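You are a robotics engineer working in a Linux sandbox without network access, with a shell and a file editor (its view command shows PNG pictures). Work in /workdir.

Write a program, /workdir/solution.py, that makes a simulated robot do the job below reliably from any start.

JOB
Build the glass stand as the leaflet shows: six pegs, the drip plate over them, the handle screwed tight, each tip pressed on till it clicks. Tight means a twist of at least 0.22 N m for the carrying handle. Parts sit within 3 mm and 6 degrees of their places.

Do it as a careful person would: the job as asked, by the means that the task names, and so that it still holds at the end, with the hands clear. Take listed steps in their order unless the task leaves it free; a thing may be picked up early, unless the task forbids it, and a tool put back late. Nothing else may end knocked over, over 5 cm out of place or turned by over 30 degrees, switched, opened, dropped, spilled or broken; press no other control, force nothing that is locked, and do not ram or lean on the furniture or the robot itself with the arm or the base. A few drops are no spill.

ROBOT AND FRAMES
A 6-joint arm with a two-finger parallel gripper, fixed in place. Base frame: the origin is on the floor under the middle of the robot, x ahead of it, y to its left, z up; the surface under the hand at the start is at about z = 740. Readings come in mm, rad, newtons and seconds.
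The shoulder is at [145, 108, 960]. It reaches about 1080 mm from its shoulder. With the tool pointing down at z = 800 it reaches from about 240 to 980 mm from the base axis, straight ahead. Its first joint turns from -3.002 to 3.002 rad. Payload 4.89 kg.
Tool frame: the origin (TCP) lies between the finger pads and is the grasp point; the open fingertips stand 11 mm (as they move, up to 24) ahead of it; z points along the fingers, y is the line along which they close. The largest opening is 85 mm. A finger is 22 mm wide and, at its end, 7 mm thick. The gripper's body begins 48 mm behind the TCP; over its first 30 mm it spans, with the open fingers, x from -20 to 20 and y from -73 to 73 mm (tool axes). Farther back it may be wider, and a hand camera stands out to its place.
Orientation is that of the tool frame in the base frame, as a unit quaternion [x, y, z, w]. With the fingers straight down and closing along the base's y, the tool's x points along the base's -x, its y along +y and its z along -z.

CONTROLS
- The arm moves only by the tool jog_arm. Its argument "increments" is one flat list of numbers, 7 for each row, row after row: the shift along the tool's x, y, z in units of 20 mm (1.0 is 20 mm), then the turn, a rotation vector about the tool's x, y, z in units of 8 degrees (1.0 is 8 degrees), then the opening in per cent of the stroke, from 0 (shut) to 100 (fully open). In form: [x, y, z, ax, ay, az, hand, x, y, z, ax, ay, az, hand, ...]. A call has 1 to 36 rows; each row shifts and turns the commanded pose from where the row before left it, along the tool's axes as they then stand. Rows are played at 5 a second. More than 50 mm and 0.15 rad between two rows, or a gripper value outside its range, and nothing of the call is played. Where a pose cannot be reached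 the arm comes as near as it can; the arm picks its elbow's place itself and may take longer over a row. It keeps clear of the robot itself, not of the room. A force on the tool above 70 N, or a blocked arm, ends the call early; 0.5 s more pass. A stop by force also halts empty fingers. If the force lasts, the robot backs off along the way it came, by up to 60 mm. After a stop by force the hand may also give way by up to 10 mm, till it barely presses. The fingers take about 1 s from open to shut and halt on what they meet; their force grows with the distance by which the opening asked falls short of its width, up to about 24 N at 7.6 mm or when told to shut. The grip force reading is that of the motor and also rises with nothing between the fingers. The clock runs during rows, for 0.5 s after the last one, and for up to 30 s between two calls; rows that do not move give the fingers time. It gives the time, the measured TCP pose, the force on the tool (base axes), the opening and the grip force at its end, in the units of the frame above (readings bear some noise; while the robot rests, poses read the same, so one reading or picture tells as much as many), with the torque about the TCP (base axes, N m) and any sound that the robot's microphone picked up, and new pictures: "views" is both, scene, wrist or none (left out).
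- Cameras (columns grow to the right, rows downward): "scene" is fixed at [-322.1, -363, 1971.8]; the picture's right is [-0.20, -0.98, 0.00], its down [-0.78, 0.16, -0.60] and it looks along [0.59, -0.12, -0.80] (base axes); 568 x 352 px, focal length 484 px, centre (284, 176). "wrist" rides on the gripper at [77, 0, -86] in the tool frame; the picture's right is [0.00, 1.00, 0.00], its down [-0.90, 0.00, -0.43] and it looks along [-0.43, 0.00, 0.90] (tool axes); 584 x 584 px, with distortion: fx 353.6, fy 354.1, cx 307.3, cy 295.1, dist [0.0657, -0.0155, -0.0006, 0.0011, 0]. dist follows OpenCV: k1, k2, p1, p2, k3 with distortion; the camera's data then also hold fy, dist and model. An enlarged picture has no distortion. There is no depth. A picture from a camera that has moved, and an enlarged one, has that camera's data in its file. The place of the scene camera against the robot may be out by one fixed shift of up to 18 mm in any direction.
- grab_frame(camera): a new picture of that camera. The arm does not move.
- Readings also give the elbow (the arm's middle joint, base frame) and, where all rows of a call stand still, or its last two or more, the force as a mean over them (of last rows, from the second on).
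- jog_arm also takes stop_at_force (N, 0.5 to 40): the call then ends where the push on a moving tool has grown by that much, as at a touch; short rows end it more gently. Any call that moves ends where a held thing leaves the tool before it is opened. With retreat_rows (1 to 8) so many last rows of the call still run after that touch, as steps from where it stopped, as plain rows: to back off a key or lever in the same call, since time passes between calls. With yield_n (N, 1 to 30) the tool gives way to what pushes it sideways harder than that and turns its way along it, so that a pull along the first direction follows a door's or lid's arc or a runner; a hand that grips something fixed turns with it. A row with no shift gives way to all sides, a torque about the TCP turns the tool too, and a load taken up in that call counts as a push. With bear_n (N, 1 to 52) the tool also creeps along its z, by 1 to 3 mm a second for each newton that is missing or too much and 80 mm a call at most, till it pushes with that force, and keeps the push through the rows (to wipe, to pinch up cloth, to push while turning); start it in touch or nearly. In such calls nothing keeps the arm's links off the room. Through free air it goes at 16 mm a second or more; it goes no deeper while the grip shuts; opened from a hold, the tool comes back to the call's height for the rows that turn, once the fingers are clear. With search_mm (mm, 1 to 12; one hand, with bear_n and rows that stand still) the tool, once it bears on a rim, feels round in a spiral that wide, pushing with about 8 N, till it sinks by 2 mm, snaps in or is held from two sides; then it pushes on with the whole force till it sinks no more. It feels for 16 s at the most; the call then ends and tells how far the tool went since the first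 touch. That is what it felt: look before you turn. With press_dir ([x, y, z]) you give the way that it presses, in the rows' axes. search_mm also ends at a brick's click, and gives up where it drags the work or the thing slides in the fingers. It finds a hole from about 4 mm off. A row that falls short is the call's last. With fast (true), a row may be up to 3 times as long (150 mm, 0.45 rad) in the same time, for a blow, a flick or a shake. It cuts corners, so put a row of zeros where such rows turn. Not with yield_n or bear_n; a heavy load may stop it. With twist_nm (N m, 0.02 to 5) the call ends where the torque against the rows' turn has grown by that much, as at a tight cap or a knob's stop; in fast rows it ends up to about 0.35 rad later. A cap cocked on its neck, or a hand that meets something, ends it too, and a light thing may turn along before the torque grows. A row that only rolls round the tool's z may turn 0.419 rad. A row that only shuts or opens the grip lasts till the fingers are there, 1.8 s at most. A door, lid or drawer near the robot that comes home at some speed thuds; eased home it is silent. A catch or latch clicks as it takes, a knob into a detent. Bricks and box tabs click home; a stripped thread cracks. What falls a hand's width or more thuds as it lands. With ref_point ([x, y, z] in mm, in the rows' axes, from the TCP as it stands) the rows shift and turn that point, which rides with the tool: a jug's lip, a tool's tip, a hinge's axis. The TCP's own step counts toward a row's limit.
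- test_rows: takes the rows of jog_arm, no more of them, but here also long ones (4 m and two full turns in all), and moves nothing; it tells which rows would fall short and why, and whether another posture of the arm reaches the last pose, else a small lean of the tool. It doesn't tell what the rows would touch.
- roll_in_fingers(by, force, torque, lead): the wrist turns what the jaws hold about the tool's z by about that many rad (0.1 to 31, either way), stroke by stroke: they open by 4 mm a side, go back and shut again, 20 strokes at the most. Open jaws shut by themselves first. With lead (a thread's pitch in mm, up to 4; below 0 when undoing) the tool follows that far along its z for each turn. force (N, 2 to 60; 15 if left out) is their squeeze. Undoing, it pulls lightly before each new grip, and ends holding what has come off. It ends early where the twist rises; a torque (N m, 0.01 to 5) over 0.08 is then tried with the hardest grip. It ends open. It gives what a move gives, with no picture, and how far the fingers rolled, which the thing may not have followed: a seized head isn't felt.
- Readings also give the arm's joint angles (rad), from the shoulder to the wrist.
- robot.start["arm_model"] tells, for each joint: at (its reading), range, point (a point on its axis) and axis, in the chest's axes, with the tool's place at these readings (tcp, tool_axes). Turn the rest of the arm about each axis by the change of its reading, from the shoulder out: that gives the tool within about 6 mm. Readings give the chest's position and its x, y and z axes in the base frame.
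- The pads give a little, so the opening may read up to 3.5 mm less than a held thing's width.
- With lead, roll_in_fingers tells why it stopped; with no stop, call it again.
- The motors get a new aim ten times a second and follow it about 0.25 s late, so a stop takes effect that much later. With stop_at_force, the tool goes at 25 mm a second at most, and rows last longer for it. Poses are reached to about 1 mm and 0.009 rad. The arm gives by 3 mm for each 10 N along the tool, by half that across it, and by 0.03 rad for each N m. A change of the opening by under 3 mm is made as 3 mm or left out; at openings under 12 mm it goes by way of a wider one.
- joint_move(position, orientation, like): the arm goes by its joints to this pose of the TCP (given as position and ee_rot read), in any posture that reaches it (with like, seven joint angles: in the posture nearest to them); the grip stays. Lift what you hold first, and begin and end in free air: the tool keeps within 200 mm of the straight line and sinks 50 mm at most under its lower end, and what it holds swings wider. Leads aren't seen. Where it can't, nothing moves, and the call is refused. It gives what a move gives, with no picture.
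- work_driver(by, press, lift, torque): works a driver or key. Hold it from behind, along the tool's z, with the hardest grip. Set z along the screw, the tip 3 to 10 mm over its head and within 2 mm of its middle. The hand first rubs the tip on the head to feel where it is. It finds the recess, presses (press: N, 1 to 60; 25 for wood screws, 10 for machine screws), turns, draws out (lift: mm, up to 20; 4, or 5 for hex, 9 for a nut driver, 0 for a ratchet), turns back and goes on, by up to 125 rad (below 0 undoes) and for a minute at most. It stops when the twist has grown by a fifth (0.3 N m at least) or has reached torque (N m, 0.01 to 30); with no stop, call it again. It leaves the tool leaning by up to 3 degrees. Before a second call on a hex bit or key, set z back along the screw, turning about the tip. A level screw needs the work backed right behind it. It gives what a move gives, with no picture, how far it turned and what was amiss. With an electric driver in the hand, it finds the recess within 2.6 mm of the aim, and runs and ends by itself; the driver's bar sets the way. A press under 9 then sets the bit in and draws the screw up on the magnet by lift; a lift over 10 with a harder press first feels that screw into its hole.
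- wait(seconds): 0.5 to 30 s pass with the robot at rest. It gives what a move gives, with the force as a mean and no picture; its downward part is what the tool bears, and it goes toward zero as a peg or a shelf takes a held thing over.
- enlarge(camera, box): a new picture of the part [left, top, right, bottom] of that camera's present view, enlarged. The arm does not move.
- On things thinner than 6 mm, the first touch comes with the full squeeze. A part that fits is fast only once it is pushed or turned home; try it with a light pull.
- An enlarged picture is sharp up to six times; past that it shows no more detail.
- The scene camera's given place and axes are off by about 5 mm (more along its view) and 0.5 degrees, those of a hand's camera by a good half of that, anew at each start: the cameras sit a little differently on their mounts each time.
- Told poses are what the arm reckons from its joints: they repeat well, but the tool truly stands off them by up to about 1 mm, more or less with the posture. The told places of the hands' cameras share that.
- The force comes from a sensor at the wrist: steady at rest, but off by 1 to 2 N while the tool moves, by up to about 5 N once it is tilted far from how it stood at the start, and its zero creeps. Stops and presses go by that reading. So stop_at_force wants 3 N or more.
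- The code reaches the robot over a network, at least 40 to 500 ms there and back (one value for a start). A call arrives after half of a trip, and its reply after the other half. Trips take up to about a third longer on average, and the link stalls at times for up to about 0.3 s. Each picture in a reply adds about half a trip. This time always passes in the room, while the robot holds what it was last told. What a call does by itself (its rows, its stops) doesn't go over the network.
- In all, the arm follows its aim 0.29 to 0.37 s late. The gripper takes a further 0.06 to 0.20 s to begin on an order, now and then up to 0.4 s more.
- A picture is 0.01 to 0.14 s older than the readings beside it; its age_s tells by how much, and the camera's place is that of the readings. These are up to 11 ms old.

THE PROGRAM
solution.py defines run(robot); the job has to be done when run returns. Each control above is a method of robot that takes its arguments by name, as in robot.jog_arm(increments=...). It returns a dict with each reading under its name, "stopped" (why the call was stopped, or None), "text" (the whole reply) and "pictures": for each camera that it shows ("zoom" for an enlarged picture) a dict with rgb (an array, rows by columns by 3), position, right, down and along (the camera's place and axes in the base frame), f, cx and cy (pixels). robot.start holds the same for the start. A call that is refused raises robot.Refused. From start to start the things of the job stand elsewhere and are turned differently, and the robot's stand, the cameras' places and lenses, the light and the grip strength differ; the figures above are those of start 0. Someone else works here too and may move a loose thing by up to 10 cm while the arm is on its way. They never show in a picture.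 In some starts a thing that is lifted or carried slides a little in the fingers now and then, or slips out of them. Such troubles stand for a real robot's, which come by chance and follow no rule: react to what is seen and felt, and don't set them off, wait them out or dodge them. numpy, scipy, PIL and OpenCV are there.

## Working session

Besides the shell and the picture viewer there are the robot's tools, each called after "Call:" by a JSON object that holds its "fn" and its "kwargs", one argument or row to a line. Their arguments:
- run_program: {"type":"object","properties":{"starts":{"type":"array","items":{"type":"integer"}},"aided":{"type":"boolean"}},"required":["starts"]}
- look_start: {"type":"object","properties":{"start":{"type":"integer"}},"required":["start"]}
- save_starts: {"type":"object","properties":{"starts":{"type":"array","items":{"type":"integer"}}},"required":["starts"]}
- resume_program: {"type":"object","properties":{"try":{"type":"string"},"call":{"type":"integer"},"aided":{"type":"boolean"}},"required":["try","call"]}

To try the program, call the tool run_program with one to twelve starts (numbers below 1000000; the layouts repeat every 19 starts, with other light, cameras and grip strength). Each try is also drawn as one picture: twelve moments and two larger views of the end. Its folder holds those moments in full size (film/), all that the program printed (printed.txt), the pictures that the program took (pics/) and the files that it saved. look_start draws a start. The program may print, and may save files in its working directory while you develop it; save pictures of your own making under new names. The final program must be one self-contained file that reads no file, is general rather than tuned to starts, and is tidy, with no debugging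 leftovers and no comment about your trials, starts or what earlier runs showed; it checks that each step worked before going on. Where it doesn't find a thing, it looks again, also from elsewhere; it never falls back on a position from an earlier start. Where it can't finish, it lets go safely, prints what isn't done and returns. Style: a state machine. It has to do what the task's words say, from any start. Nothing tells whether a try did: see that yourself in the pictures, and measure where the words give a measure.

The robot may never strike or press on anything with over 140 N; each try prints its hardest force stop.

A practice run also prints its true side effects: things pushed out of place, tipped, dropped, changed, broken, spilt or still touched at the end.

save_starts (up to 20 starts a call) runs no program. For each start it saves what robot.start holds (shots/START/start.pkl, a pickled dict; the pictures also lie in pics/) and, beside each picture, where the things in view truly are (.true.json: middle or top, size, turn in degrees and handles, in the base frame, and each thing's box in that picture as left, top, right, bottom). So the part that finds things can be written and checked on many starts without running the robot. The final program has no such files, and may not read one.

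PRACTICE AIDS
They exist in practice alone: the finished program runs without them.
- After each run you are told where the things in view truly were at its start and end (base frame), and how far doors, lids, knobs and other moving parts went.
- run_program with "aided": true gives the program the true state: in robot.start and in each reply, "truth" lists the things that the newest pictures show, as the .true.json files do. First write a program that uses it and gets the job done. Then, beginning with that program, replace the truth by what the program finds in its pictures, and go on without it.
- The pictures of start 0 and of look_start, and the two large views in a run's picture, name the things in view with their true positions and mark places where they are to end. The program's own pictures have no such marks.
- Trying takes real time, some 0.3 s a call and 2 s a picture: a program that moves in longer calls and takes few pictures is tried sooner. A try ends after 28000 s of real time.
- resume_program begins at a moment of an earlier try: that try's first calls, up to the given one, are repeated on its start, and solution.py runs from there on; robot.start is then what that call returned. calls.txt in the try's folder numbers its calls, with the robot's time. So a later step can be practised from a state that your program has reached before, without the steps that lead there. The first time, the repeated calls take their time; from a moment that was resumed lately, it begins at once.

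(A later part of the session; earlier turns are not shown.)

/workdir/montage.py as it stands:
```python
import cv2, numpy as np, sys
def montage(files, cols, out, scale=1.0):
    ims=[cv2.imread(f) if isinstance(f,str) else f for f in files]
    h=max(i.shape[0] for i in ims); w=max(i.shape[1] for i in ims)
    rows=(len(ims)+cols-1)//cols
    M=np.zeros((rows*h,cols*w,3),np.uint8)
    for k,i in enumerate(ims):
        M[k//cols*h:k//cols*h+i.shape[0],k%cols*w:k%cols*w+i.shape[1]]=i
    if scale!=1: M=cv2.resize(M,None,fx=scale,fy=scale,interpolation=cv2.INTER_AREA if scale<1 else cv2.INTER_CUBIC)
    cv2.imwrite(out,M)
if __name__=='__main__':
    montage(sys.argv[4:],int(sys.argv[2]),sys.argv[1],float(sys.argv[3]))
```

```bash
cd /workdir && cat src/g_job.py
```

```text
# ---------------------------------------------------------------- the job

class State(Enum):
    LOCATE = "locate"
    CALIBRATE = "calibrate"
    SURVEY = "survey"
    CHOOSE = "choose"
    FETCH = "fetch"
    SET_DOWN = "set_down"
    SET_PEG = "set_peg"
    SET_PLATE = "set_plate"
    SET_HANDLE = "set_handle"
    TIGHTEN = "tighten"
    PRESS_TIP = "press_tip"
    RECOVER = "recover"
    LEAVE = "leave"
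    END = "end"


STEPS = {PEG: State.SET_PEG, PLATE: State.SET_PLATE, HANDLE: State.SET_HANDLE, TIP: State.PRESS_TIP}
OVERVIEW = 360.0
TIGHT_ENOUGH, TIGHT_AIM = 0.3, 0.42
MOST_TROUBLES = 14


class Job:
    """The state machine. Each state is a method that returns the next state or raises Trouble."""

    def __init__(self, robot):
        self.arm = Arm(robot)
        self.bench = Bench()
        self.planner = Planner(self.arm.linkage, self.bench)
        self.calibrated = False
        self.surveyed_for = None
        self.target = None
        self.aside = False
        self.held = self.hold = self.grip = self.taken_at = None
        self.tight = False
        self.troubles = 0

    def run(self):
        state = State.LOCATE
        while state is not State.END:
            try:
                state = getattr(self, state.value)()
            except (Trouble, self.arm.robot.Refused) as trouble:
                print(f"{state.value}: {trouble}")
                self.troubles += 1
                if state is State.LEAVE:
                    state = State.END
                else:
                    state = State.RECOVER if self.troubles < MOST_TROUBLES else State.LEAVE
        self.report()

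    # Moves that the states share.

    def travel(self, stances, hover=0.0, opening=None):
        """Goes to hover above the first of these stances to which there is a clear way, and returns that one."""
        arm = self.arm
        load = moved(self.held.kind.balls, self.hold) if self.held else np.zeros((0, 4))
        for stance in stances[:8]:
            route = self.planner.route(arm.stance, stance.raised(hover), max(arm.width, opening or 0), load)
            if route and arm.can_follow(route + [stance]):
                if opening is not None and opening != arm.opening:
                    arm.move(route.pop(0))
                    arm.opening = opening
                arm.move(*route)
                return stance
        raise Trouble("there is no clear way")

    def view_from(self, place, height, yaw, tilt=0.0):
        self.travel([Stance(at_height(place, self.bench.table + height), yaw, tilt)], opening=STROKE)
        return self.arm.look()

    def rise(self):
        self.arm.move(self.arm.stance.at_height(max(self.arm.stance.p[2], self.bench.table + OVERVIEW)))

    def holding(self):
        return self.held is not None and self.arm.width > self.grip.width - 5

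    def look_at_hold(self):
        """Measures how the part sits in the fingers. Returns the view and how far its foot had moved."""
        if not self.holding():
            raise Trouble(f"the {self.held.kind.name} has left the fingers")
        kind, view = self.held.kind, self.arm.look()
        doubt = {PLATE: (3, 3, 3, 0.03, 0.03, 0.05), TIP: (3, 0.5, 2, 0, 0, 0)}.get(kind, (2, 0.5, 3, 0.005, 0.05, 0))
        pose, quality = fit_part([view], kind.shape, self.arm.tool @ self.hold, doubt, self.grip.height, (12, 8, 5, 3, 2))
        if quality < 0.8 * kind.least_fit:
            raise Trouble(f"the {kind.name} is not seen in the fingers as it was taken")
        before, self.hold = self.hold, self.arm.tool.inverse() @ pose
        return view, np.linalg.norm(self.hold.p - before.p)

    def bring(self, options, hover):
        """Carries the part to hover above the best of some places, and measures it there.

        The options are (foot, yaw, drawback). Returns the chosen foot, the yaw and the last view.
        """
        stances = [(placing(self.hold, foot, yaw), drawback) for foot, yaw, drawback in options]
        ranked = self.planner.rank(stances, self.grip.opening, self.bench.obstacles(), self.arm.stance.yaw)
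        chosen = self.travel(ranked, hover)
        foot = chosen.pose.apply(self.hold.p)
        for _ in range(3):
            view, slide = self.look_at_hold()
            if slide < 4:
                break
            self.arm.move(placing(self.hold, foot, chosen.yaw).raised(hover), pace=0.5)
        return foot, chosen.yaw, view

    def lower(self, stance, entry, slack):
        """Lowers the part into its seat, which it enters at a height above it, and feels for the way where it snags."""
        arm = self.arm
        arm.settle(stance.raised(entry + 5), self.hold.p)
        for attempt in range(3):
            if attempt:
                arm.bear(12, search_mm=4)
                arm.resume()
            met = arm.feel(stance.p[2] - slack - 3)
            if not self.holding():
                raise Trouble(f"the {self.held.kind.name} has left the fingers")
            if not met:
                raise Trouble(f"the {self.held.kind.name} met no seat")
            if arm.tool.p[2] < stance.p[2] + slack:
                return
        raise Trouble(f"the {self.held.kind.name} did not go down to its seat")

    def let_go(self):
        self.arm.set_opening(self.grip.opening)
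        self.arm.resume()
        self.held = None

    def needed(self):
        """The kind of part that the leaflet's next step takes, or None."""
        return next((kind for kind in STEPS if self.bench.vacant(kind)), None)

    def ranked_grasps(self, thing, built=(), yaw=None):
        ways = grasps(thing, self.bench.table)
        grips = {id(stance): grip for grip, stance, _ in ways}
        ranked = self.planner.rank([way[1:] for way in ways], ways[0][0].opening, self.bench.obstacles(thing, built), yaw)
        return [(grips[id(stance)], stance) for stance in ranked]

    # The states.

    def locate(self):
        """Finds the base from above, first where the scene camera suggests it."""
        bench = self.bench
        self.rise()
        hints = disc_spots([self.arm.look("scene")], Grid((300, 0), 900, 6), "dark", BASE_RADIUS, bench.table + BASE_HEIGHT)
        places = [hint for hint in hints if 350 < np.linalg.norm(hint) < 900]
        for place in places + [600 * heading(angle) for angle in (-0.7, -1.4, 0, 0.7, 1.4)]:
            view = self.view_from(place, OVERVIEW, bearing(place))
            bench.base = find_wheel([view], Grid(place, 400, 3), bench.table, BASE)
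            if bench.base is not None:
                return State.CALIBRATE
        raise Trouble("the base was not found")

    def calibrate(self):
        """Feels the base's height, and fits its place and the camera's seat to views from all round."""
        arm, bench = self.arm, self.bench
        centre, ahead = bench.base.p, bearing(bench.base.p)
        views = [self.view_from(centre + back * heading(ahead + yaw), height, ahead + yaw)
                 for yaw, back, height in ((1.7, 60, 300), (1.7, 0, 180), (-2.0, 0, 180), (-2.0, 60, 300), (0, 0, 180))]
        top = bench.table + BASE_HEIGHT + fingertip(0)
        self.travel([Stance(at_height(centre + 38 * heading(ahead), top + 15), ahead)], opening=0)
        if not arm.feel(top - 12, force=4, step=2):
            raise Trouble("the base was not felt")
        bench.table = arm.tool.p[2] - fingertip(0) - BASE_HEIGHT
        pose, quality = fit_part(views, BASE.shape, Pose(at_height(centre, bench.table), bench.base.R), (5, 5, 0, 0, 0, 0.05),
                                 spans=(12, 8, 5, 3, 2), mount_doubt=(2.5, 2.5, 4, 0.004, 0.004, 0.004))
        if quality < 0.6:
            raise Trouble("the views of the base do not agree")
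        bench.base, arm.mount, self.calibrated = pose, views[0].mount, True
        return State.SURVEY

    def survey(self):
        """Looks over the table and the stand; while a part is missing, from further places too."""
        bench, views = self.bench, []
        ahead, reach = bearing(bench.base.p), np.linalg.norm(bench.base.p[:2])
        rounds = [[(reach - 30, angle, 1) for angle in (0.42, 0.08, -0.26, -0.6)],
                  [(reach + 90, angle, -1) for angle in (-0.5, -0.15, 0.2, 0.55)],
                  [(reach - 170, angle, 1) for angle in (0.8, 0.25, -0.35, -0.95)]]
        for stations in rounds:
            views += [self.view_from(radius * heading(ahead + angle), OVERVIEW, ahead + angle + way * math.pi / 2)
                      for radius, angle, way in stations]
            bench.inspect(views)
            bench.chart([view.copy() for view in views])
            if not bench.missing():
                break
        self.tight &= not bench.vacant(HANDLE)
        self.surveyed_for = self.needed()
        return State.CHOOSE

    def choose(self):
        """Picks the next part, by the leaflet's order."""
        bench, kind = self.bench, self.needed()
        if bench.fitted[HANDLE] and not self.tight:
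            return State.TIGHTEN
        if kind is not self.surveyed_for:
            return State.SURVEY
        if kind is None:
            return State.LEAVE
        parts = [thing for thing in bench.loose if thing.kind is kind]
        if not parts:
            raise Trouble(f"no {kind.name} was found")
        self.target = min(parts, key=lambda thing: apart(thing.middle, bench.base.p))
        self.aside = not self.target.upright
        return State.FETCH

    def fetch(self):
        """Looks at the part from close above, takes it and checks the grip."""
        arm, thing = self.arm, self.target
        for _ in range(3):
            ways = self.ranked_grasps(thing, yaw=arm.stance.yaw)
            if not ways:
                raise Trouble(f"there is no room to take the {thing.kind.name}")
            stance = self.travel([stance for _, stance in ways], ways[0][0].hover, ways[0][0].opening)
            grip = next(grip for grip, way in ways if way is stance)
            pose, quality = fit_resting([arm.look()], thing.kind, thing.pose, spans=(14, 8, 5, 3, 2))
            if quality < thing.kind.least_fit:
                raise Trouble(f"the {thing.kind.name} is no longer where it was seen")
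            shift = apart(pose.at(grip.height), thing.pose.at(grip.height))
            thing.pose = pose
            if shift < 4:
                break
        stance = min((way for other, way, _ in grasps(thing, self.bench.table) if other == grip),
                     key=lambda way: abs(way.yaw - stance.yaw) + abs(way.tilt - stance.tilt))
        arm.settle(stance.raised(min(grip.hover, 42)), UP * grip.depth)
        if arm.feel(stance.p[2], step=5) and arm.tool.p[2] > stance.p[2] + 3:
            raise Trouble(f"the fingers met something on their way to the {thing.kind.name}")
        arm.set_opening(0)
        if not -5 < arm.width - grip.width < 2:
            raise Trouble(f"the fingers closed to {arm.width:.1f} mm on the {thing.kind.name}")
        self.bench.loose.remove(thing)
        self.held, self.grip, self.taken_at = thing, grip, stance
        self.hold = arm.tool.inverse() @ thing.pose
        if thing.kind is not PLATE:
            axis = unit(self.hold.axis * [1, 0, 1])
            self.hold = Pose(self.hold.at(grip.height) * [1, 0, 1] - axis * grip.height,
                             np.column_stack([np.cross([0, 1, 0], axis), [0, 1, 0], axis]))
        return State.SET_DOWN if self.aside else STEPS[thing.kind]

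    def set_down(self):
        """Stands the part on a free place of the table, to take it anew from above."""
        arm, bench, thing = self.arm, self.bench, self.held
        balls = bench.obstacles()
        spots = [at_height(spot, bench.table) for spot in bench.free_spots if 480 < np.linalg.norm(spot) < 820]
        spots = [spot for spot in spots if ball_gap(np.array([[*spot, 0]]), balls * [1, 1, 0, 1] + [0, 0, bench.table, 0]) > 70]
        spots = sorted(spots, key=lambda spot: apart(spot, arm.tool.p))[:60:3]
        outward = 0 if self.hold.axis[0] < 0 else math.pi
        options = [(spot, yaw, apart(spot, arm.tool.p) / 60 + 4 * abs(wrap(yaw + outward - bearing(spot))))
                   for spot in spots for yaw in yaws_at(spot, math.pi / 6) if abs(wrap(yaw + outward - bearing(spot))) < 1.4]
        foot, yaw, _ = self.bring(options, 45)
        stance = placing(self.hold, foot, yaw)
        arm.move(stance.raised(10), pace=0.5)
        if not arm.feel(stance.p[2] - 8, force=4, step=2) or arm.tool.p[2] > stance.p[2] + 6:
            raise Trouble(f"the {thing.kind.name} did not come down on the table")
        thing.pose = Pose.upright(at_height(arm.tool.apply(self.hold.p), bench.table))
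        self.grip.opening = 60
        self.let_go()
        bench.loose.append(thing)
        return State.CHOOSE

    def set_peg(self):
        bench = self.bench
        place = max(bench.vacant(PEG), key=lambda place: apart(bench.seat(PEG, place).p, self.taken_at.p))
        seat = bench.seat(PEG, place).p
        _, yaw, _ = self.bring([(seat, yaw, 0) for yaw in yaws_at(seat)], PEG_SPIGOT + 25)
        self.lower(placing(self.hold, seat, yaw), PEG_SPIGOT, 6)
        self.let_go()
        bench.fitted[PEG].add(place)
        return State.CHOOSE

    def set_plate(self):
        seat = self.bench.seat(PLATE, 0)

        def aligned():
            return bearing(seat.R[:, 0]) - bearing(Stance(UP, 0).pose.R @ self.hold.R[:, 0])

        entry = PEG_TOP - PLATE_SEAT
        _, yaw, _ = self.bring([(seat.p, yaw, 0) for yaw in yaws_at(seat.p, SIXTH, aligned())], entry + 15)
        self.lower(placing(self.hold, seat.p, yaw + wrap(aligned() - yaw, SIXTH)), entry, 4)
        self.let_go()
        self.bench.fitted[PLATE].add(0)
        return State.CHOOSE

    def set_handle(self):
        start = self.bench.seat(HANDLE, 0).at(THREAD_LENGTH)
        entry = STUD_HEIGHT - HANDLE_SEAT - THREAD_LENGTH
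        _, yaw, _ = self.bring([(start, yaw, 0) for yaw in yaws_at(start) if yaw > bearing(start) + 1], entry + 25)
        self.lower(placing(self.hold, start, yaw), entry, 3.5)
        self.bench.fitted[HANDLE].add(0)
        return State.TIGHTEN

    def twist(self):
        return self.arm.reply["wrist_torque"][2]

    def tighten(self):
        """Turns the handle stroke by stroke till it bites, then in small steps up to the twist wanted."""
        arm, grip = self.arm, UPRIGHT_GRIPS[HANDLE]
        knob = self.bench.seat(HANDLE, 0).at(grip.height + grip.depth + 2)
        swing = arm.reply["joint angles"][0] if self.held else bearing(knob) - 0.25
        wound, unwound = swing + 2.6, swing - 2.3
        for _ in range(9):
            if self.held is None:
                self.take_knob(Stance(knob, wound))
            rest, start = self.rest_twist, arm.stance
            bitten = arm.play(start.line_to(Stance(start.p, unwound, start.tilt), 1, 0.2), bear_n=4, twist_nm=0.15)
            arm.resume()
            if bitten:
                for _ in range(12):
                    arm.play([Stance(arm.stance.p, arm.stance.yaw - 0.05, arm.stance.tilt)] * 2)
                    if self.twist() - rest > TIGHT_AIM:
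                        break
                self.tight = self.twist() - rest > TIGHT_ENOUGH
            self.let_go()
            if self.tight:
                return State.CHOOSE
        raise Trouble("the handle does not get tight")

    rest_twist = 0.0

    def take_knob(self, stance):
        arm, grip = self.arm, UPRIGHT_GRIPS[HANDLE]
        if apart(arm.stance.p, stance.p) > 6 or arm.opening < grip.opening:
            self.travel([stance], grip.hover, grip.opening)
            arm.feel(stance.p[2])
        arm.settle(stance, np.zeros(3))
        self.rest_twist = self.twist()
        arm.set_opening(0)
        if not -5 < arm.width - grip.width < 2:
            raise Trouble("the handle's knob is not between the fingers")
        self.held, self.grip = Thing(HANDLE, self.bench.seat(HANDLE, 0)), grip
        self.hold = arm.tool.inverse() @ self.held.pose

    def press_tip(self):
        arm, bench = self.arm, self.bench
        place = max(bench.vacant(TIP), key=lambda place: np.linalg.norm(bench.seat(TIP, place).p[:2]))
        seat = bench.seat(TIP, place).p
        outward = bearing(seat - bench.base.p)
        entry = PEG_TOP - TIP_SEAT
        _, yaw, view = self.bring([(seat, yaw, 4 * abs(wrap(yaw - outward))) for yaw in yaws_at(seat)], entry + 45)
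        stance = placing(self.hold, seat, yaw)
        self.lower(stance, entry, 12)
        for force in (15, 24, 34):
            arm.play(arm.stance.line_to(arm.stance.at_height(stance.p[2] - 0.3 * force), 2, 1) + [arm.stance.at_height(stance.p[2] - 0.3 * force)] * 2)
            if "snap" in arm.reply["text"] or "click" in arm.reply["text"]:
                break
        else:
            raise Trouble("the tip did not click")
        arm.move(arm.stance.at_height(arm.tool.p[2]))
        self.let_go()
        bench.fitted[TIP].add(place)
        return State.CHOOSE

    def put_back(self):
        """Lays what the fingers still hold where it was taken from, or opens them if they hold nothing."""
        arm = self.arm
        arm.resume()
        if self.holding() and not (self.held.kind is HANDLE and self.bench.fitted[HANDLE]):
            self.travel([self.taken_at], 45)
            arm.feel(self.taken_at.p[2] - 5, step=3)
        arm.set_opening(max(arm.opening, min(arm.width + 18, STROKE)))
        self.held = None
        self.rise()

    def recover(self):
        self.put_back()
        if self.bench.base is None:
            return State.LOCATE
        return State.SURVEY if self.calibrated else State.CALIBRATE

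    def leave(self):
        self.put_back()
        return State.END

    def report(self):
        left = [f"{len(self.bench.vacant(kind))} x {kind.name}" for kind in STEPS if self.bench.vacant(kind)]
        if self.bench.fitted[HANDLE] and not self.tight:
            left.append("tightening the handle")
        print("Not done: " + ", ".join(left) + "." if left else "The glass stand is built.")


def run(robot):
    Job(robot).run()
```

```bash
cd /workdir && cat src/e_survey.py src/z_dev.py && cat dev.py && nproc && free -g
```

```text
# ---------------------------------------------------------------- the table from above

class Grid:
    """A square of the table seen from straight above, put together from several views."""

    def __init__(self, centre, half, cell):
        steps = np.arange(-half, half + 1, cell, dtype=float)
        self.cell = cell
        self.x, self.y = np.meshgrid(centre[0] + steps, centre[1] + steps)

    def cut(self, views, name, z):
        """What each view shows of a map in the level plane at z: the values, and where they are seen."""
        points = np.dstack([self.x, self.y, np.full(self.x.shape, float(z))])
        values, seen = (np.array(part) for part in zip(*(view.sample(name, points) for view in views)))
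        return values * seen, seen

    def distance(self, point):
        return np.hypot(self.x - point[0], self.y - point[1])

    def places(self, mask):
        return np.column_stack([self.x[mask], self.y[mask]])

    def disc(self, outer, inner=-1):
        steps = np.arange(-int(outer / self.cell), int(outer / self.cell) + 1) * self.cell
        radius = np.hypot(*np.meshgrid(steps, steps))
        return ((radius <= outer) & (radius > inner)).astype(np.uint8)

    def mean(self, cut, outer, inner=-1, least=0.6):
        """A cut's mean over a disc or a ring round each cell; nan where too little of that is seen."""
        kernel = self.disc(outer, inner) / self.disc(outer, inner).sum()
        total, count = (cv2.filter2D(layer.sum(0, dtype=np.float32), -1, kernel, borderType=cv2.BORDER_CONSTANT)
                        for layer in cut)
        return np.where(count > least, total / np.maximum(count, least), np.nan)

    def peaks(self, score, least, spacing, most):
        """The best cells of a score that lie apart, as (x, y)."""
        score, found = np.nan_to_num(score, nan=-9.0), []
        while len(found) < most and score.max() > least:
            best = np.unravel_index(score.argmax(), score.shape)
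            found.append(np.array([self.x[best], self.y[best]]))
            score[self.distance(found[-1]) < spacing] = -9
        return found


def disc_spots(views, grid, look, radius, z):
    """Places where a disc of this look lies on bare wood."""
    inside = grid.mean(grid.cut(views, look, z), radius - 3)
    around = grid.mean(grid.cut(views, "foreign", z), radius + 25, radius + 3, least=0.4)
    return grid.peaks(inside - around, 0.3, radius, 3)


def find_wheel(views, grid, table, kind, mount_doubt=(0,) * 6):
    """The pose of the base or of the drip plate, with its x towards a hole, or None."""
    look, face = ("dark", BASE_HEIGHT - 2) if kind is BASE else ("white", PLATE_FLOOR)
    holes = np.vstack([ring(3, face, hole, 6) for hole in HOLES])
    for spot in disc_spots(views, grid, look, kind.radius, table + face):
        rim, _ = fit_part(views, kind.shape[:1], Pose.upright(at_height(spot, table)), (8, 8, 0, 0, 0, 0),
                          spans=(12, 8, 5), mount_doubt=mount_doubt)
        guess = min((Pose.upright(rim.p, yaw) for yaw in np.linspace(0, SIXTH, 30, endpoint=False)),
                    key=lambda pose: share(views, "light", pose.apply(holes), otherwise=9))
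        pose, quality = fit_part(views, kind.shape, guess, (4, 4, 0, 0, 0, 0.05), mount_doubt=mount_doubt)
        if quality > 0.5:
            return pose
    return None


def find_wood(views, grid, table):
    """The cells where bare wood is seen, and how far each cell lies inside the table's edge."""
    foreign, seen = grid.cut(views, "foreign", table)
    wood = cv2.morphologyEx((seen & (foreign < 0.3)).any(0).astype(np.uint8), cv2.MORPH_OPEN, grid.disc(8))
    labels, count = ndimage.label(wood)
    if not count:
        raise Trouble("the table is not in view")
    wood = labels == 1 + np.argmax(np.bincount(labels.ravel())[1:])
    top = cv2.fillConvexPoly(np.zeros(wood.shape, np.uint8), cv2.convexHull(np.argwhere(wood)[:, ::-1].copy()), 1)
    return wood, ndimage.distance_transform_edt(np.pad(top, 1))[1:-1, 1:-1] * grid.cell


def find_leaflet(views, grid, table, unknown, base):
    """The leaflet's corners (front foot, ridge and back foot, for either side) among the unknown cells, or None."""
    white = grid.mean(grid.cut(views, "white", table), 6) > 0.3
    labels, count = ndimage.label(cv2.morphologyEx(unknown.astype(np.uint8), cv2.MORPH_OPEN, grid.disc(25)))
    sizes = ndimage.sum(white, labels, 1 + np.arange(count)) * grid.cell ** 2
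    if not count or sizes.max() < 4000:
        return None
    cells = grid.places(labels == 1 + sizes.argmax())

    def front(angle):
        depth = cells @ heading(angle)[:2]
        return cells[depth < depth.min() + 12]

    angle = max(bearing(cells.mean(0) - base[:2]) + np.linspace(-0.9, 0.9, 120), key=lambda a: len(front(a)))
    back, side = heading(angle), heading(angle + math.pi / 2)
    depth, across = (front(angle) @ back[:2]).min(), front(angle) @ side[:2]
    half = max(np.ptp(across) + 24, LEAFLET_WIDTH) / 2
    middle = (across.min() + across.max()) / 2
    profile = [(0, 0), (LEAFLET_DEPTH - 8, LEAFLET_HEIGHT), (LEAFLET_DEPTH, 0)]
    return np.array([[back * (depth + behind) + side * end + UP * (table + height) for behind, height in profile]
                     for end in (middle - half, middle + half)])


def leaflet_balls(corners):
    sides = [np.vstack([np.linspace(foot, ridge, 20), np.linspace(ridge, heel, 10), np.linspace(heel, foot, 8)])
             for foot, ridge, heel in corners]
    middles = np.linspace(*sides, 24).reshape(-1, 3)
    return np.column_stack([middles, np.full(len(middles), 5.0)])


def holder_balls(places, table):
    """The block that the pegs are delivered in, from the places where they stood."""
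    middle, size, angle = cv2.minAreaRect(np.array([place[:2] for place in places], np.float32))
    xs, ys = (np.linspace(-1, 1, 2 + int(side / 12 + 3)) * (side / 2 + 18) for side in size)
    balls = np.array([(x, y, BASE_HEIGHT / 2, BASE_HEIGHT / 2) for x in xs for y in ys])
    return moved(balls, Pose.upright(at_height(middle, table), math.radians(angle)))


def fit_resting(views, kind, guess, spans=(8, 5, 3, 2)):
    """Fits a part that stands or lies at the guess's height."""
    doubt = (4, 4, 0, 0, 0, 0.05 * (kind is PLATE)) if guess.lean < 0.5 else (3, 5, 8, 0.1, 0.06, 0)
    return fit_part(views, kind.shape, guess, doubt, kind.length / 2, spans)


def best_fits(views, kind, guesses, spans=(8, 5, 3, 2)):
    """The things that the guesses settle on, the surest first, each of them once."""
    found = []
    for pose, quality in sorted((fit_resting(views, kind, guess, spans) for guess in guesses), key=lambda fit: -fit[1]):
        thing = Thing(kind, pose)
        if quality > kind.least_fit and all(apart(thing.middle, other.middle) > 18 for other in found):
            found.append(thing)
    return found


def blob(views, grid, look, z, radius, gap):
    """How well each cell shows a small disc of this look at height z."""
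    return grid.mean(grid.cut(views, look, z), radius) - grid.mean(grid.cut(views, look, z), gap + 8, gap)


def find_standing_pegs(views, grid, table, allowed):
    collars = np.clip(blob(views, grid, "grey", table + PEG_FOOT + PEG_COLLAR, 8, 14), 0, 1)
    tops = ndimage.maximum_filter(np.nan_to_num(blob(views, grid, "grey", table + PEG_TOP, 3, 7)), 3)
    spots = grid.peaks(np.sqrt(collars * np.clip(tops, 0, 1)) * allowed, 0.3, 20, 10)
    guesses = [Pose.upright(at_height(spot, table + PEG_FOOT)) for spot in spots]
    return best_fits(views, PEG, guesses, spans=(5, 3, 2))


def rod_guesses(views, grid, kind, z, allowed):
    """Poses in which a bright rod may lie level with its axis at height z."""
    shine = np.nan_to_num(grid.mean(grid.cut(views, "grey", z), grid.cell), nan=1.0).astype(np.float32)
    steps = np.arange(-int(70 / grid.cell), int(70 / grid.cell) + 1) * grid.cell
    x, y = np.meshgrid(steps, steps)
    angles, scores = np.linspace(0, math.pi, 40, endpoint=False), []
    for angle in angles:
        along, across = x * math.cos(angle) + y * math.sin(angle), y * math.cos(angle) - x * math.sin(angle)
        strips = [((np.abs(along) < half) & (np.abs(across - offset) < 3.5)).astype(np.float32)
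                  for half, offset in ((kind.length / 2 - 2, 0), (35, -14), (35, 14))]
        rod, left, right = (cv2.filter2D(shine, -1, strip / strip.sum()) for strip in strips)
        scores.append(rod - np.maximum(left, right))
    guesses = []
    for spot in grid.peaks(np.max(scores, axis=0) * allowed, 0.3, 45, 5):
        axis = heading(angles[np.argmax(np.array(scores)[:, grid.distance(spot) < 0.1])])
        guesses += [Pose.along(at_height(spot, z) - way * kind.length / 2, way) for way in (axis, -axis)]
    return guesses


def has_knob(views, pose):
    return share(views, "dark", pose.apply(lathe((6, KNOB_MIDDLE - 4), (6, KNOB_MIDDLE + 4), count=6))) > 0.6


def find_handle(views, grid, table, allowed):
    knobs = grid.peaks(blob(views, grid, "dark", table + KNOB_MIDDLE, 13, 25) * allowed, 0.3, 30, 3)
    guesses = [Pose.upright(at_height(spot, table)) for spot in knobs]
    guesses += rod_guesses(views, grid, HANDLE, table + HANDLE.radius, allowed)
    return best_fits(views, HANDLE, [pose for pose in guesses if has_knob(views, pose)], spans=(12, 8, 5, 3, 2))[:1]


def find_tips(views, grid, table, allowed):
    spots = grid.peaks(grid.mean(grid.cut(views, "teal", table + TIP_HEIGHT / 2), 8) * allowed, 0.5, 22, 9)
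    return best_fits(views, TIP, [Pose.upright(at_height(spot, table)) for spot in spots], spans=(5, 3, 2))


# ================= DEV ONLY =================
import pickle, traceback, time
np.set_printoptions(suppress=True, precision=2, linewidth=200)
LOG = open('log.txt', 'w', buffering=1)
def log(*a): print(*a, file=LOG)
class Spy:
    def __init__(s, r): s.r = r; s.start = r.start; s.Refused = r.Refused; s.n = 0; s.truth = None; s.clock = 0; s.rec = []
    def __getattr__(s, name):
        def call(**k):
            s.n += 1
            o = getattr(s.r, name)(**k)
            s.clock = o.get('clock', s.clock)
            skip = ('clock','position','ee_rot','contact_force','wrist_torque','grip_width','gripper_force','joint angles','elbow','chest','joints allow','truth','mean force')
            txt = ' ; '.join(l for l in o['text'].split('\n') if not l.startswith(skip))[:330]
            opts = {a: b for a, b in k.items() if a not in ('increments', 'press_dir')}
            if name == 'jog_arm':
                log(f"  #{s.n} [{s.clock}] {len(k['increments'])//7}r g{k['increments'][-1]:.0f} {opts or ''} p{o['position']} F{o['contact_force']} Tz{o['wrist_torque'][2]} w{o['grip_width']} j6 {o['joint angles'][-1]} {txt.replace('the commanded pose now lies on the row','').replace('the force on the tool changed by as much as was asked','touch')}")
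            elif name == 'test_rows':
                if 'would fall short' in o['text'][:20]: log(f"  #{s.n} TEST {txt}")
            elif name == 'grab_frame':
                s.truth = o.get('truth'); log(f"  #{s.n} pic")
                pic = dict(o['pictures'][k['camera']]); pic.pop('rgb'); s.rec.append(dict(n=s.n, cam=k['camera'], pic=pic, truth=s.truth, p=JOB.arm.tool.p, R=JOB.arm.tool.R, w=JOB.arm.width, mount=JOB.arm.mount, state=STATE[0], hold=None if JOB.held is None else (JOB.held.kind.name, JOB.hold.p, JOB.hold.R)))
            else: log(f"  #{s.n} {name} {opts} {txt}")
            return o
        return call
NAMES = {PEG: 'chrome peg', PLATE: 'drip plate', HANDLE: 'carrying handle', TIP: 'peg tip', BASE: 'glass stand base'}
STATE = ['']
def near(kind, pose):
    T = [t for t in SPY.truth or [] if t['name'] == NAMES[kind]]
    if not T: return ''
    c = pose.at(31 if kind is BASE else kind.length / 2); t = min(T, key=lambda t: np.linalg.norm(c - t['centre']))
    return f"err{c - t['centre']} tilt {math.degrees(pose.lean):.1f}/{t['tilt']}"
def wrap_state(name):
    f = getattr(Job, name)
    def g(self):
        STATE[0] = name; t = time.process_time()
        if name != 'choose': log(f"== {name} #{SPY.n} [{SPY.clock}]", self.target.kind.name + str(self.target.middle.round()) if name == 'fetch' else '')
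        try: r = f(self)
        except Trouble as e: log('!! TROUBLE', name, e); raise
        except SPY.Refused as e: log('!! REFUSED', name, e); raise
        b = self.bench
        if name == 'calibrate': log('  table', round(b.table, 2), 'base', b.base.p, near(BASE, b.base), 'mount', self.arm.mount[:3], self.arm.mount[3:] * 1000)
        if name == 'survey': log('  fitted', {k.name: sorted(v) for k, v in b.fitted.items()}, 'loose', [(t.kind.name, *t.middle.round().astype(int).tolist(), round(math.degrees(t.pose.lean))) for t in b.loose], 'missing', [k.name for k in b.missing()], 'cpu', round(time.process_time() - t, 1))
        return r
    setattr(Job, name, g)
for st in State:
    if st is not State.END: wrap_state(st.value)
_fit = fit_part
def fit_part(views, pieces, guess, *a, **k):
    pose, q = _fit(views, pieces, guess, *a, **k)
    kind = next((kd for kd in NAMES if kd.shape is pieces), None)
    if STATE[0] not in ('survey', 'locate'):
        h = JOB.arm.tool.inverse() @ pose
        log(f"  fit {kind.name if kind else '?'} q{q:.2f} d{pose.p - guess.p} tool{h.p} ax{h.axis[:2] * 1000}", near(kind, pose) if kind else '')
    return pose, q
def run(robot):
    global JOB, SPY
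    SPY = Spy(robot); JOB = Job(SPY)
    try: JOB.run()
    except Exception: traceback.print_exc(); log(traceback.format_exc())
    finally: pickle.dump(SPY.rec, open('rec.pkl', 'wb'))
    log('END troubles', JOB.troubles, 'calls', SPY.n, 'clock', SPY.clock, 'cpu', round(time.process_time()))
import sys,glob,pickle,json,math,os,time
import numpy as np, cv2
from montage import montage
np.set_printoptions(suppress=True,precision=2,linewidth=200)
for f in sorted(glob.glob('/workdir/src/[a-y]_*.py')): exec(compile(open(f).read(),f,'exec'))
RUNS=sorted(glob.glob('/workdir/runs/01[01]_start*'))
def raw(d,n): return pickle.load(open(f'{d}/{n}.pkl','rb'))
def lv(d,n,mount=None,w=85):
    r=raw(d,n); tool=Pose(r['p'],r['R'])
    hid=[tool.apply(b) for b in hand_cover(w)] if 'hand_cover' in globals() and 'dist' in r['pic'] else []
    v=View(r['pic'],mount,hid); v.rgb=r['pic']['rgb']; v.tool=tool; v.truth=r['truth']; return v
def th(v,name): return [t for t in v.truth if t['name']==name]
def draw(v,pose,pieces,size=300,pad=12,free=False):
    pts=np.vstack([s for _,_,s,_ in outline(v,pose,pieces)]); lo=pts.min(0)-pad; hi=pts.max(0)+pad; c=(lo+hi)/2; h=(hi-lo).max()/2; k=size/(2*h)
    M=np.array([[k,0,size/2-k*c[0]],[0,k,size/2-k*c[1]]])
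    src=v.rgb[...,::-1].copy()
    if free: src[v.free==0,2]=160
    im=cv2.warpAffine(src,M,(size,size),flags=cv2.INTER_CUBIC)
    for p in pts: cv2.circle(im,tuple(np.rint((p-c)*k+size/2).astype(int)),1,(0,0,255),-1)
    return im
def resid(v,pose,pieces,span=2):
    out=[]
    for piece,local,spots,normals in outline(v,pose,pieces):
        o,s,seen=find_edges(v,piece,spots,normals,span); k=seen&(s>0.03)
        depth=np.linalg.norm(pose.apply(local)-v.camera.p,axis=1)
        out.append((o*depth/v.focal[0])[k])
    return out
def scene(d):
    st=pickle.load(open(f'{d}/start.pkl','rb')); v=View(st['pictures']['scene']); v.rgb=st['pictures']['scene']['rgb']; v.truth=st.get('truth'); return v
def show(m,lo=0,hi=1):
    im=np.clip((np.nan_to_num(m.astype(float),nan=lo)-lo)/(hi-lo)*255,0,255).astype(np.uint8); im=cv2.cvtColor(im,cv2.COLOR_GRAY2BGR); im[np.isnan(m.astype(float))]=(90,0,0); return im[::-1].copy()
2
               total        used        free      shared  buff/cache   available
Mem:               3           0           3           0           0           3
Swap:              0           0           0
```

View /workdir/start0/pics/000_scene.png

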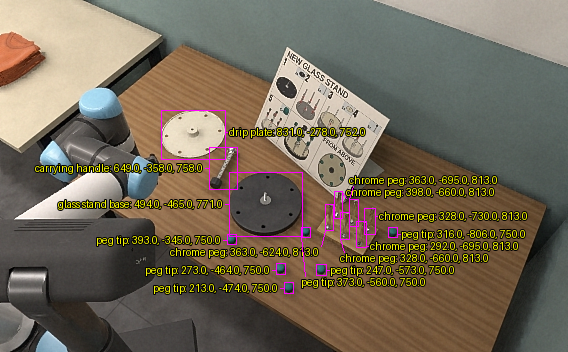

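Call:
{"fn": "run_program", "kwargs": {
  "starts": [39,41,42,43,44,45,46,47],
  "aided": true
}}

```text
start 39: the program ran to its end; ended at 890 s after 527 calls; force stops 0; side effects: none; picture: runs/013_start39/film.png
truly, at the start (base frame, mm): chrome peg middle [398.0, -589.0, 813.0], turned -135.0 degrees; chrome peg middle [363.0, -624.0, 813.0], turned -135.0 degrees; chrome peg middle [327.0, -660.0, 813.0], turned -135.0 degrees; chrome peg middle [433.0, -624.0, 813.0], turned -135.0 degrees; chrome peg middle [398.0, -660.0, 813.0], turned -135.0 degrees; chrome peg middle [363.0, -695.0, 813.0], turned -135.0 degrees; drip plate middle [744.0, -129.0, 752.0], turned -173.0 degrees; carrying handle middle [319.0, -473.0, 758.0], turned 172.0 degrees; peg tip middle [434.0, -810.0, 750.0], turned 89.0 degrees; peg tip middle [578.0, -224.0, 750.0], turned 43.0 degrees; peg tip middle [501.0, -607.0, 750.0], turned -137.0 degrees; peg tip middle [213.0, -505.0, 750.0], turned 112.0 degrees; peg tip middle [154.0, -523.0, 750.0], turned 124.0 degrees; peg tip middle [501.0, -711.0, 750.0], turned -30.0 degrees; glass stand base middle [529.0, -430.0, 771.0], turned -135.0 degrees
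truly, at the end (base frame, mm): chrome peg middle [592.0, -366.0, 813.0], turned -135.0 degrees; chrome peg middle [616.0, -453.0, 813.0], turned -135.0 degrees; chrome peg middle [552.0, -517.0, 813.0], turned -135.0 degrees; chrome peg middle [505.0, -343.0, 813.0], turned -135.0 degrees; chrome peg middle [441.0, -407.0, 813.0], turned -135.0 degrees; chrome peg middle [465.0, -494.0, 813.0], turned -135.0 degrees; drip plate middle [529.0, -431.0, 778.0], turned 165.0 degrees; carrying handle middle [529.0, -430.0, 865.0], turned -160.0 degrees; peg tip middle [434.0, -810.0, 750.0], turned 89.0 degrees; peg tip middle [552.0, -517.0, 878.0], turned -16.0 degrees; peg tip middle [616.0, -453.0, 878.0], turned -168.0 degrees; peg tip middle [465.0, -494.0, 878.0], turned -68.0 degrees; peg tip middle [505.0, -343.0, 878.0], turned 47.0 degrees; peg tip middle [592.0, -366.0, 878.0], turned 134.0 degrees
fetch: there is no clear way
fetch: there is no clear way
fetch: there is no clear way
fetch: there is no clear way
fetch: there is no clear way
fetch: there is no clear way
fetch: there is no clear way
fetch: there is no clear way
fetch: there is no clear way
fetch: there is no clear way
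fetch: there is no clear way
fetch: there is no clear way
fetch: there is no clear way
fetch: there is no clear way
Not done: 1 x tip.

start 41: the program ran to its end; ended at 663 s after 324 calls; force stops 0; side effects: none; picture: runs/013_start41/film.png
truly, at the start (base frame, mm): chrome peg middle [433.0, -624.0, 813.0], turned -135.0 degrees; chrome peg middle [398.0, -660.0, 813.0], turned -135.0 degrees; chrome peg middle [363.0, -695.0, 813.0], turned -135.0 degrees; chrome peg middle [469.0, -660.0, 813.0], turned -135.0 degrees; chrome peg middle [433.0, -695.0, 813.0], turned -135.0 degrees; chrome peg middle [398.0, -730.0, 813.0], turned -135.0 degrees; drip plate middle [862.0, -249.0, 752.0], turned 86.0 degrees; carrying handle middle [737.0, -409.0, 758.0], turned 131.0 degrees; peg tip middle [590.0, -654.0, 750.0], turned 40.0 degrees; peg tip middle [392.0, -564.0, 750.0], turned 102.0 degrees; peg tip middle [540.0, -287.0, 750.0], turned 163.0 degrees; peg tip middle [272.0, -748.0, 750.0], turned -75.0 degrees; peg tip middle [329.0, -617.0, 750.0], turned 19.0 degrees; peg tip middle [293.0, -455.0, 750.0], turned -116.0 degrees
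truly, at the end (base frame, mm): chrome peg middle [628.0, -401.0, 813.0], turned -135.0 degrees; chrome peg middle [651.0, -488.0, 813.0], turned -135.0 degrees; chrome peg middle [588.0, -552.0, 813.0], turned -135.0 degrees; chrome peg middle [541.0, -378.0, 813.0], turned -135.0 degrees; chrome peg middle [477.0, -442.0, 813.0], turned -135.0 degrees; chrome peg middle [501.0, -529.0, 813.0], turned -135.0 degrees; drip plate middle [862.0, -249.0, 752.0], turned 86.0 degrees; carrying handle middle [737.0, -409.0, 758.0], turned 131.0 degrees; peg tip middle [590.0, -654.0, 750.0], turned 40.0 degrees; peg tip middle [392.0, -564.0, 750.0], turned 102.0 degrees; peg tip middle [540.0, -287.0, 750.0], turned 163.0 degrees; peg tip middle [272.0, -748.0, 750.0], turned -75.0 degrees; peg tip middle [329.0, -617.0, 750.0], turned 19.0 degrees; peg tip middle [293.0, -455.0, 750.0], turned -116.0 degrees
fetch: there is no clear way
fetch: there is no clear way
fetch: there is no clear way
fetch: there is no clear way
fetch: there is no clear way
fetch: there is no clear way
fetch: there is no clear way
fetch: there is no clear way
fetch: there is no clear way
fetch: there is no clear way
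fetch: there is no clear way
fetch: there is no clear way
fetch: there is no clear way
fetch: there is no clear way
Not done: 1 x drip plate, 1 x handle, 6 x tip.

start 42: the program ran to its end; ended at 833 s after 461 calls; force stops 0; side effects: none; picture: runs/013_start42/film.png
truly, at the start (base frame, mm): chrome peg middle [398.0, -660.0, 813.0], turned -135.0 degrees; chrome peg middle [363.0, -695.0, 813.0], turned -135.0 degrees; chrome peg middle [328.0, -730.0, 813.0], turned -135.0 degrees; chrome peg middle [434.0, -695.0, 813.0], turned -135.0 degrees; chrome peg middle [398.0, -730.0, 813.0], turned -135.0 degrees; chrome peg middle [363.0, -766.0, 813.0], turned -135.0 degrees; drip plate middle [728.0, -286.0, 752.0], turned 96.0 degrees; carrying handle middle [344.0, -419.0, 758.0], turned -169.0 degrees; peg tip middle [230.0, -676.0, 750.0], turned -163.0 degrees; peg tip middle [328.0, -510.0, 750.0], turned 115.0 degrees; peg tip middle [563.0, -666.0, 750.0], turned 7.0 degrees; peg tip middle [227.0, -569.0, 750.0], turned -17.0 degrees; peg tip middle [313.0, -644.0, 750.0], turned -101.0 degrees; peg tip middle [395.0, -868.0, 750.0], turned -146.0 degrees; glass stand base middle [529.0, -500.0, 771.0], turned -135.0 degrees
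truly, at the end (base frame, mm): chrome peg middle [593.0, -437.0, 813.0], turned -135.0 degrees; chrome peg middle [616.0, -524.0, 813.0], turned -135.0 degrees; chrome peg middle [552.0, -588.0, 813.0], turned -135.0 degrees; chrome peg middle [505.0, -413.0, 813.0], turned -136.0 degrees; chrome peg middle [442.0, -477.0, 813.0], turned -135.0 degrees; chrome peg middle [465.0, -564.0, 813.0], turned -135.0 degrees; drip plate middle [528.0, -501.0, 778.0], turned 105.0 degrees; carrying handle middle [529.0, -500.0, 865.0], turned -177.0 degrees; peg tip middle [505.0, -413.0, 878.0], turned 123.0 degrees; peg tip middle [552.0, -588.0, 878.0], turned 27.0 degrees; peg tip middle [616.0, -524.0, 878.0], turned -7.0 degrees; peg tip middle [465.0, -564.0, 878.0], turned 162.0 degrees; peg tip middle [593.0, -436.0, 878.0], turned 22.0 degrees; peg tip middle [442.0, -477.0, 878.0], turned -117.0 degrees
fetch: there is no clear way
fetch: there is no clear way
fetch: there is no clear way
fetch: there is no clear way
fetch: there is no clear way
fetch: there is no clear way
fetch: there is no clear way
The glass stand is built.

start 43: the program ran to its end; ended at 564 s after 352 calls; force stops 0; side effects: none; picture: runs/013_start43/film.png
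truly, at the start (base frame, mm): chrome peg middle [434.0, -624.0, 813.0], turned -135.0 degrees; chrome peg middle [398.0, -660.0, 813.0], turned -135.0 degrees; chrome peg middle [363.0, -695.0, 813.0], turned -135.0 degrees; chrome peg middle [469.0, -660.0, 813.0], turned -135.0 degrees; chrome peg middle [434.0, -695.0, 813.0], turned -135.0 degrees; chrome peg middle [398.0, -730.0, 813.0], turned -135.0 degrees; drip plate middle [729.0, -203.0, 752.0], turned 37.0 degrees; carrying handle middle [434.0, -401.0, 758.0], turned -136.0 degrees; peg tip middle [185.0, -617.0, 750.0], turned 83.0 degrees; peg tip middle [529.0, -274.0, 750.0], turned -4.0 degrees; peg tip middle [318.0, -515.0, 750.0], turned -174.0 degrees; peg tip middle [417.0, -790.0, 750.0], turned 104.0 degrees; peg tip middle [326.0, -416.0, 750.0], turned -180.0 degrees; peg tip middle [244.0, -482.0, 750.0], turned -110.0 degrees
truly, at the end (base frame, mm): chrome peg middle [628.0, -401.0, 813.0], turned -135.0 degrees; chrome peg middle [651.0, -488.0, 813.0], turned -135.0 degrees; chrome peg middle [588.0, -552.0, 813.0], turned -135.0 degrees; chrome peg middle [541.0, -378.0, 813.0], turned -135.0 degrees; chrome peg middle [477.0, -442.0, 813.0], turned -135.0 degrees; chrome peg middle [501.0, -529.0, 813.0], turned -135.0 degrees; drip plate middle [565.0, -465.0, 778.0], turned 45.0 degrees; carrying handle middle [434.0, -401.0, 758.0], turned -136.0 degrees; peg tip middle [185.0, -617.0, 750.0], turned 83.0 degrees; peg tip middle [529.0, -274.0, 750.0], turned -4.0 degrees; peg tip middle [318.0, -515.0, 750.0], turned -174.0 degrees; peg tip middle [417.0, -790.0, 750.0], turned 104.0 degrees; peg tip middle [326.0, -416.0, 750.0], turned -180.0 degrees; peg tip middle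 [244.0, -482.0, 750.0], turned -110.0 degrees
fetch: there is no room to take the handle
fetch: there is no room to take the handle
fetch: there is no room to take the handle
fetch: there is no room to take the handle
fetch: there is no room to take the handle
fetch: there is no room to take the handle
fetch: there is no room to take the handle
fetch: there is no room to take the handle
fetch: there is no room to take the handle
fetch: there is no room to take the handle
fetch: there is no room to take the handle
fetch: there is no room to take the handle
fetch: there is no room to take the handle
fetch: there is no room to take the handle
Not done: 1 x handle, 6 x tip.

start 44: the program ran to its end; ended at 775 s after 430 calls; force stops 0; side effects: none; picture: runs/013_start44/film.png
truly, at the start (base frame, mm): chrome peg middle [363.0, -695.0, 813.0], turned -135.0 degrees; chrome peg middle [328.0, -730.0, 813.0], turned -135.0 degrees; chrome peg middle [292.0, -766.0, 813.0], turned -135.0 degrees; chrome peg middle [398.0, -730.0, 813.0], turned -135.0 degrees; chrome peg middle [363.0, -766.0, 813.0], turned -135.0 degrees; chrome peg middle [328.0, -801.0, 813.0], turned -135.0 degrees; drip plate middle [791.0, -268.0, 752.0], turned -173.0 degrees; carrying handle middle [560.0, -371.0, 758.0], turned -44.0 degrees; peg tip middle [454.0, -374.0, 750.0], turned 163.0 degrees; peg tip middle [335.0, -615.0, 750.0], turned -51.0 degrees; peg tip middle [276.0, -655.0, 750.0], turned -32.0 degrees; peg tip middle [472.0, -723.0, 750.0], turned -49.0 degrees; peg tip middle [577.0, -665.0, 750.0], turned -59.0 degrees; peg tip middle [187.0, -660.0, 750.0], turned 110.0 degrees
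truly, at the end (base frame, mm): chrome peg middle [557.0, -472.0, 813.0], turned -135.0 degrees; chrome peg middle [581.0, -559.0, 813.0], turned -135.0 degrees; chrome peg middle [517.0, -623.0, 813.0], turned -135.0 degrees; chrome peg middle [470.0, -449.0, 813.0], turned -135.0 degrees; chrome peg middle [407.0, -512.0, 813.0], turned -135.0 degrees; chrome peg middle [430.0, -599.0, 813.0], turned -135.0 degrees; drip plate middle [494.0, -537.0, 778.0], turned 165.0 degrees; carrying handle middle [494.0, -536.0, 865.0], turned 3.0 degrees; peg tip middle [454.0, -374.0, 750.0], turned 163.0 degrees; peg tip middle [335.0, -615.0, 750.0], turned -51.0 degrees; peg tip middle [276.0, -655.0, 750.0], turned -32.0 degrees; peg tip middle [472.0, -723.0, 750.0], turned -49.0 degrees; peg tip middle [577.0, -665.0, 750.0], turned -59.0 degrees; peg tip middle [187.0, -660.0, 750.0], turned 110.0 degrees
fetch: there is no clear way
fetch: there is no clear way
fetch: there is no clear way
fetch: there is no clear way
fetch: there is no clear way
fetch: there is no clear way
fetch: there is no clear way
fetch: there is no clear way
fetch: there is no clear way
fetch: there is no clear way
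fetch: there is no clear way
fetch: there is no clear way
fetch: there is no clear way
fetch: there is no clear way
Not done: 6 x tip.

start 45: the program ran to its end; ended at 1165 s after 576 calls; force stops 0; side effects: none; picture: runs/013_start45/film.png
truly, at the start (base frame, mm): chrome peg middle [398.0, -589.0, 813.0], turned -135.0 degrees; chrome peg middle [363.0, -624.0, 813.0], turned -135.0 degrees; chrome peg middle [328.0, -660.0, 813.0], turned -135.0 degrees; chrome peg middle [434.0, -624.0, 813.0], turned -135.0 degrees; chrome peg middle [398.0, -660.0, 813.0], turned -135.0 degrees; chrome peg middle [363.0, -695.0, 813.0], turned -135.0 degrees; drip plate middle [760.0, -218.0, 752.0], turned -48.0 degrees; carrying handle middle [410.0, -246.0, 752.0], turned 50.0 degrees; peg tip middle [253.0, -410.0, 750.0], turned -162.0 degrees; peg tip middle [139.0, -576.0, 750.0], turned 31.0 degrees; peg tip middle [172.0, -716.0, 750.0], turned 53.0 degrees; peg tip middle [370.0, -378.0, 750.0], turned 179.0 degrees; peg tip middle [315.0, -404.0, 750.0], turned 54.0 degrees; peg tip middle [462.0, -575.0, 750.0], turned -7.0 degrees
truly, at the end (base frame, mm): chrome peg middle [592.0, -366.0, 813.0], turned -135.0 degrees; chrome peg middle [616.0, -453.0, 813.0], turned -134.0 degrees; chrome peg middle [552.0, -517.0, 813.0], turned -135.0 degrees; chrome peg middle [505.0, -343.0, 813.0], turned -136.0 degrees; chrome peg middle [442.0, -407.0, 813.0], turned -135.0 degrees; chrome peg middle [465.0, -494.0, 813.0], turned -135.0 degrees; drip plate middle [529.0, -431.0, 778.0], turned -75.0 degrees; carrying handle middle [529.0, -430.0, 865.0], turned -178.0 degrees; peg tip middle [465.0, -494.0, 878.0], turned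 20.0 degrees; peg tip middle [505.0, -343.0, 878.0], turned -45.0 degrees; peg tip middle [442.0, -407.0, 878.0], turned 67.0 degrees; peg tip middle [552.0, -517.0, 878.0], turned 87.0 degrees; peg tip middle [593.0, -366.0, 878.0], turned 173.0 degrees; peg tip middle [616.0, -453.0, 878.0], turned -67.0 degrees
set_down: the handle did not come down on the table
set_down: the handle did not come down on the table
set_down: the handle did not come down on the table
set_down: the handle did not come down on the table
set_down: the handle did not come down on the table
set_down: the handle did not come down on the table
set_down: the arm did not get where it was sent (out of reach)
The glass stand is built.

start 46: the program ran to its end; ended at 732 s after 398 calls; force stops 0; side effects: none; picture: runs/013_start46/film.png
truly, at the start (base frame, mm): chrome peg middle [328.0, -518.0, 813.0], turned -135.0 degrees; chrome peg middle [292.0, -554.0, 813.0], turned -135.0 degrees; chrome peg middle [257.0, -589.0, 813.0], turned -135.0 degrees; chrome peg middle [363.0, -554.0, 813.0], turned -135.0 degrees; chrome peg middle [328.0, -589.0, 813.0], turned -135.0 degrees; chrome peg middle [292.0, -624.0, 813.0], turned -135.0 degrees; drip plate middle [610.0, -76.0, 752.0], turned -155.0 degrees; carrying handle middle [371.0, -207.0, 758.0], turned -1.0 degrees; peg tip middle [70.0, -588.0, 750.0], turned 72.0 degrees; peg tip middle [340.0, -683.0, 750.0], turned -137.0 degrees; peg tip middle [300.0, -288.0, 750.0], turned 171.0 degrees; peg tip middle [333.0, -446.0, 750.0], turned -72.0 degrees; peg tip middle [264.0, -336.0, 750.0], turned 29.0 degrees; peg tip middle [293.0, -402.0, 750.0], turned 53.0 degrees; glass stand base middle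 [458.0, -359.0, 771.0], turned -135.0 degrees
truly, at the end (base frame, mm): chrome peg middle [522.0, -295.0, 813.0], turned -135.0 degrees; chrome peg middle [545.0, -382.0, 813.0], turned -135.0 degrees; chrome peg middle [481.0, -446.0, 813.0], turned -135.0 degrees; chrome peg middle [435.0, -272.0, 813.0], turned -135.0 degrees; chrome peg middle [371.0, -336.0, 813.0], turned -136.0 degrees; chrome peg middle [394.0, -423.0, 813.0], turned -135.0 degrees; drip plate middle [458.0, -359.0, 778.0], turned -135.0 degrees; carrying handle middle [458.0, -359.0, 865.0], turned 86.0 degrees; peg tip middle [371.0, -336.0, 878.0], turned 89.0 degrees; peg tip middle [435.0, -272.0, 878.0], turned 148.0 degrees; peg tip middle [522.0, -295.0, 878.0], turned -67.0 degrees; peg tip middle [545.0, -382.0, 878.0], turned -133.0 degrees; peg tip middle [394.0, -423.0, 878.0], turned -149.0 degrees; peg tip middle [481.0, -446.0, 878.0], turned -38.0 degrees
fetch: the fingers closed to 20.0 mm on the tip
fetch: the tip is no longer where it was seen
The glass stand is built.

start 47: the program ran to its end; ended at 1185 s after 579 calls; force stops 0; side effects: none; picture: runs/013_start47/film.png
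truly, at the start (base frame, mm): chrome peg middle [434.0, -553.0, 813.0], turned -135.0 degrees; chrome peg middle [398.0, -589.0, 813.0], turned -135.0 degrees; chrome peg middle [363.0, -624.0, 813.0], turned -135.0 degrees; chrome peg middle [469.0, -589.0, 813.0], turned -135.0 degrees; chrome peg middle [434.0, -624.0, 813.0], turned -135.0 degrees; chrome peg middle [398.0, -660.0, 813.0], turned -135.0 degrees; drip plate middle [664.0, -128.0, 752.0], turned -120.0 degrees; carrying handle middle [366.0, -280.0, 758.0], turned -152.0 degrees; peg tip middle [243.0, -456.0, 750.0], turned 104.0 degrees; peg tip middle [383.0, -718.0, 750.0], turned 138.0 degrees; peg tip middle [439.0, -794.0, 750.0], turned -4.0 degrees; peg tip middle [413.0, -339.0, 750.0], turned -148.0 degrees; peg tip middle [383.0, -409.0, 750.0], turned -50.0 degrees; peg tip middle [332.0, -535.0, 750.0], turned -163.0 degrees; glass stand base middle [564.0, -394.0, 771.0], turned -135.0 degrees
truly, at the end (base frame, mm): chrome peg middle [628.0, -331.0, 813.0], turned -136.0 degrees; chrome peg middle [651.0, -418.0, 813.0], turned -135.0 degrees; chrome peg middle [587.0, -481.0, 813.0], turned -135.0 degrees; chrome peg middle [541.0, -307.0, 813.0], turned -135.0 degrees; chrome peg middle [477.0, -371.0, 813.0], turned -136.0 degrees; chrome peg middle [500.0, -458.0, 813.0], turned -135.0 degrees; drip plate middle [565.0, -394.0, 778.0], turned -136.0 degrees; carrying handle middle [564.0, -394.0, 865.0], turned -148.0 degrees; peg tip middle [500.0, -458.0, 878.0], turned -76.0 degrees; peg tip middle [541.0, -307.0, 878.0], turned 46.0 degrees; peg tip middle [477.0, -371.0, 878.0], turned 11.0 degrees; peg tip middle [587.0, -482.0, 878.0], turned -108.0 degrees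; peg tip middle [628.0, -331.0, 878.0], turned -43.0 degrees
set_down: the handle did not come down on the table
set_down: the handle did not come down on the table
set_down: the arm did not get where it was sent (stopped in row 6: the held thing left the tool; the commanded pose is now the measured one)
set_down: the handle did not come down on the table
set_down: the handle is not seen in the fingers as it was taken
set_down: the handle did not come down on the table
The glass stand is built.
```

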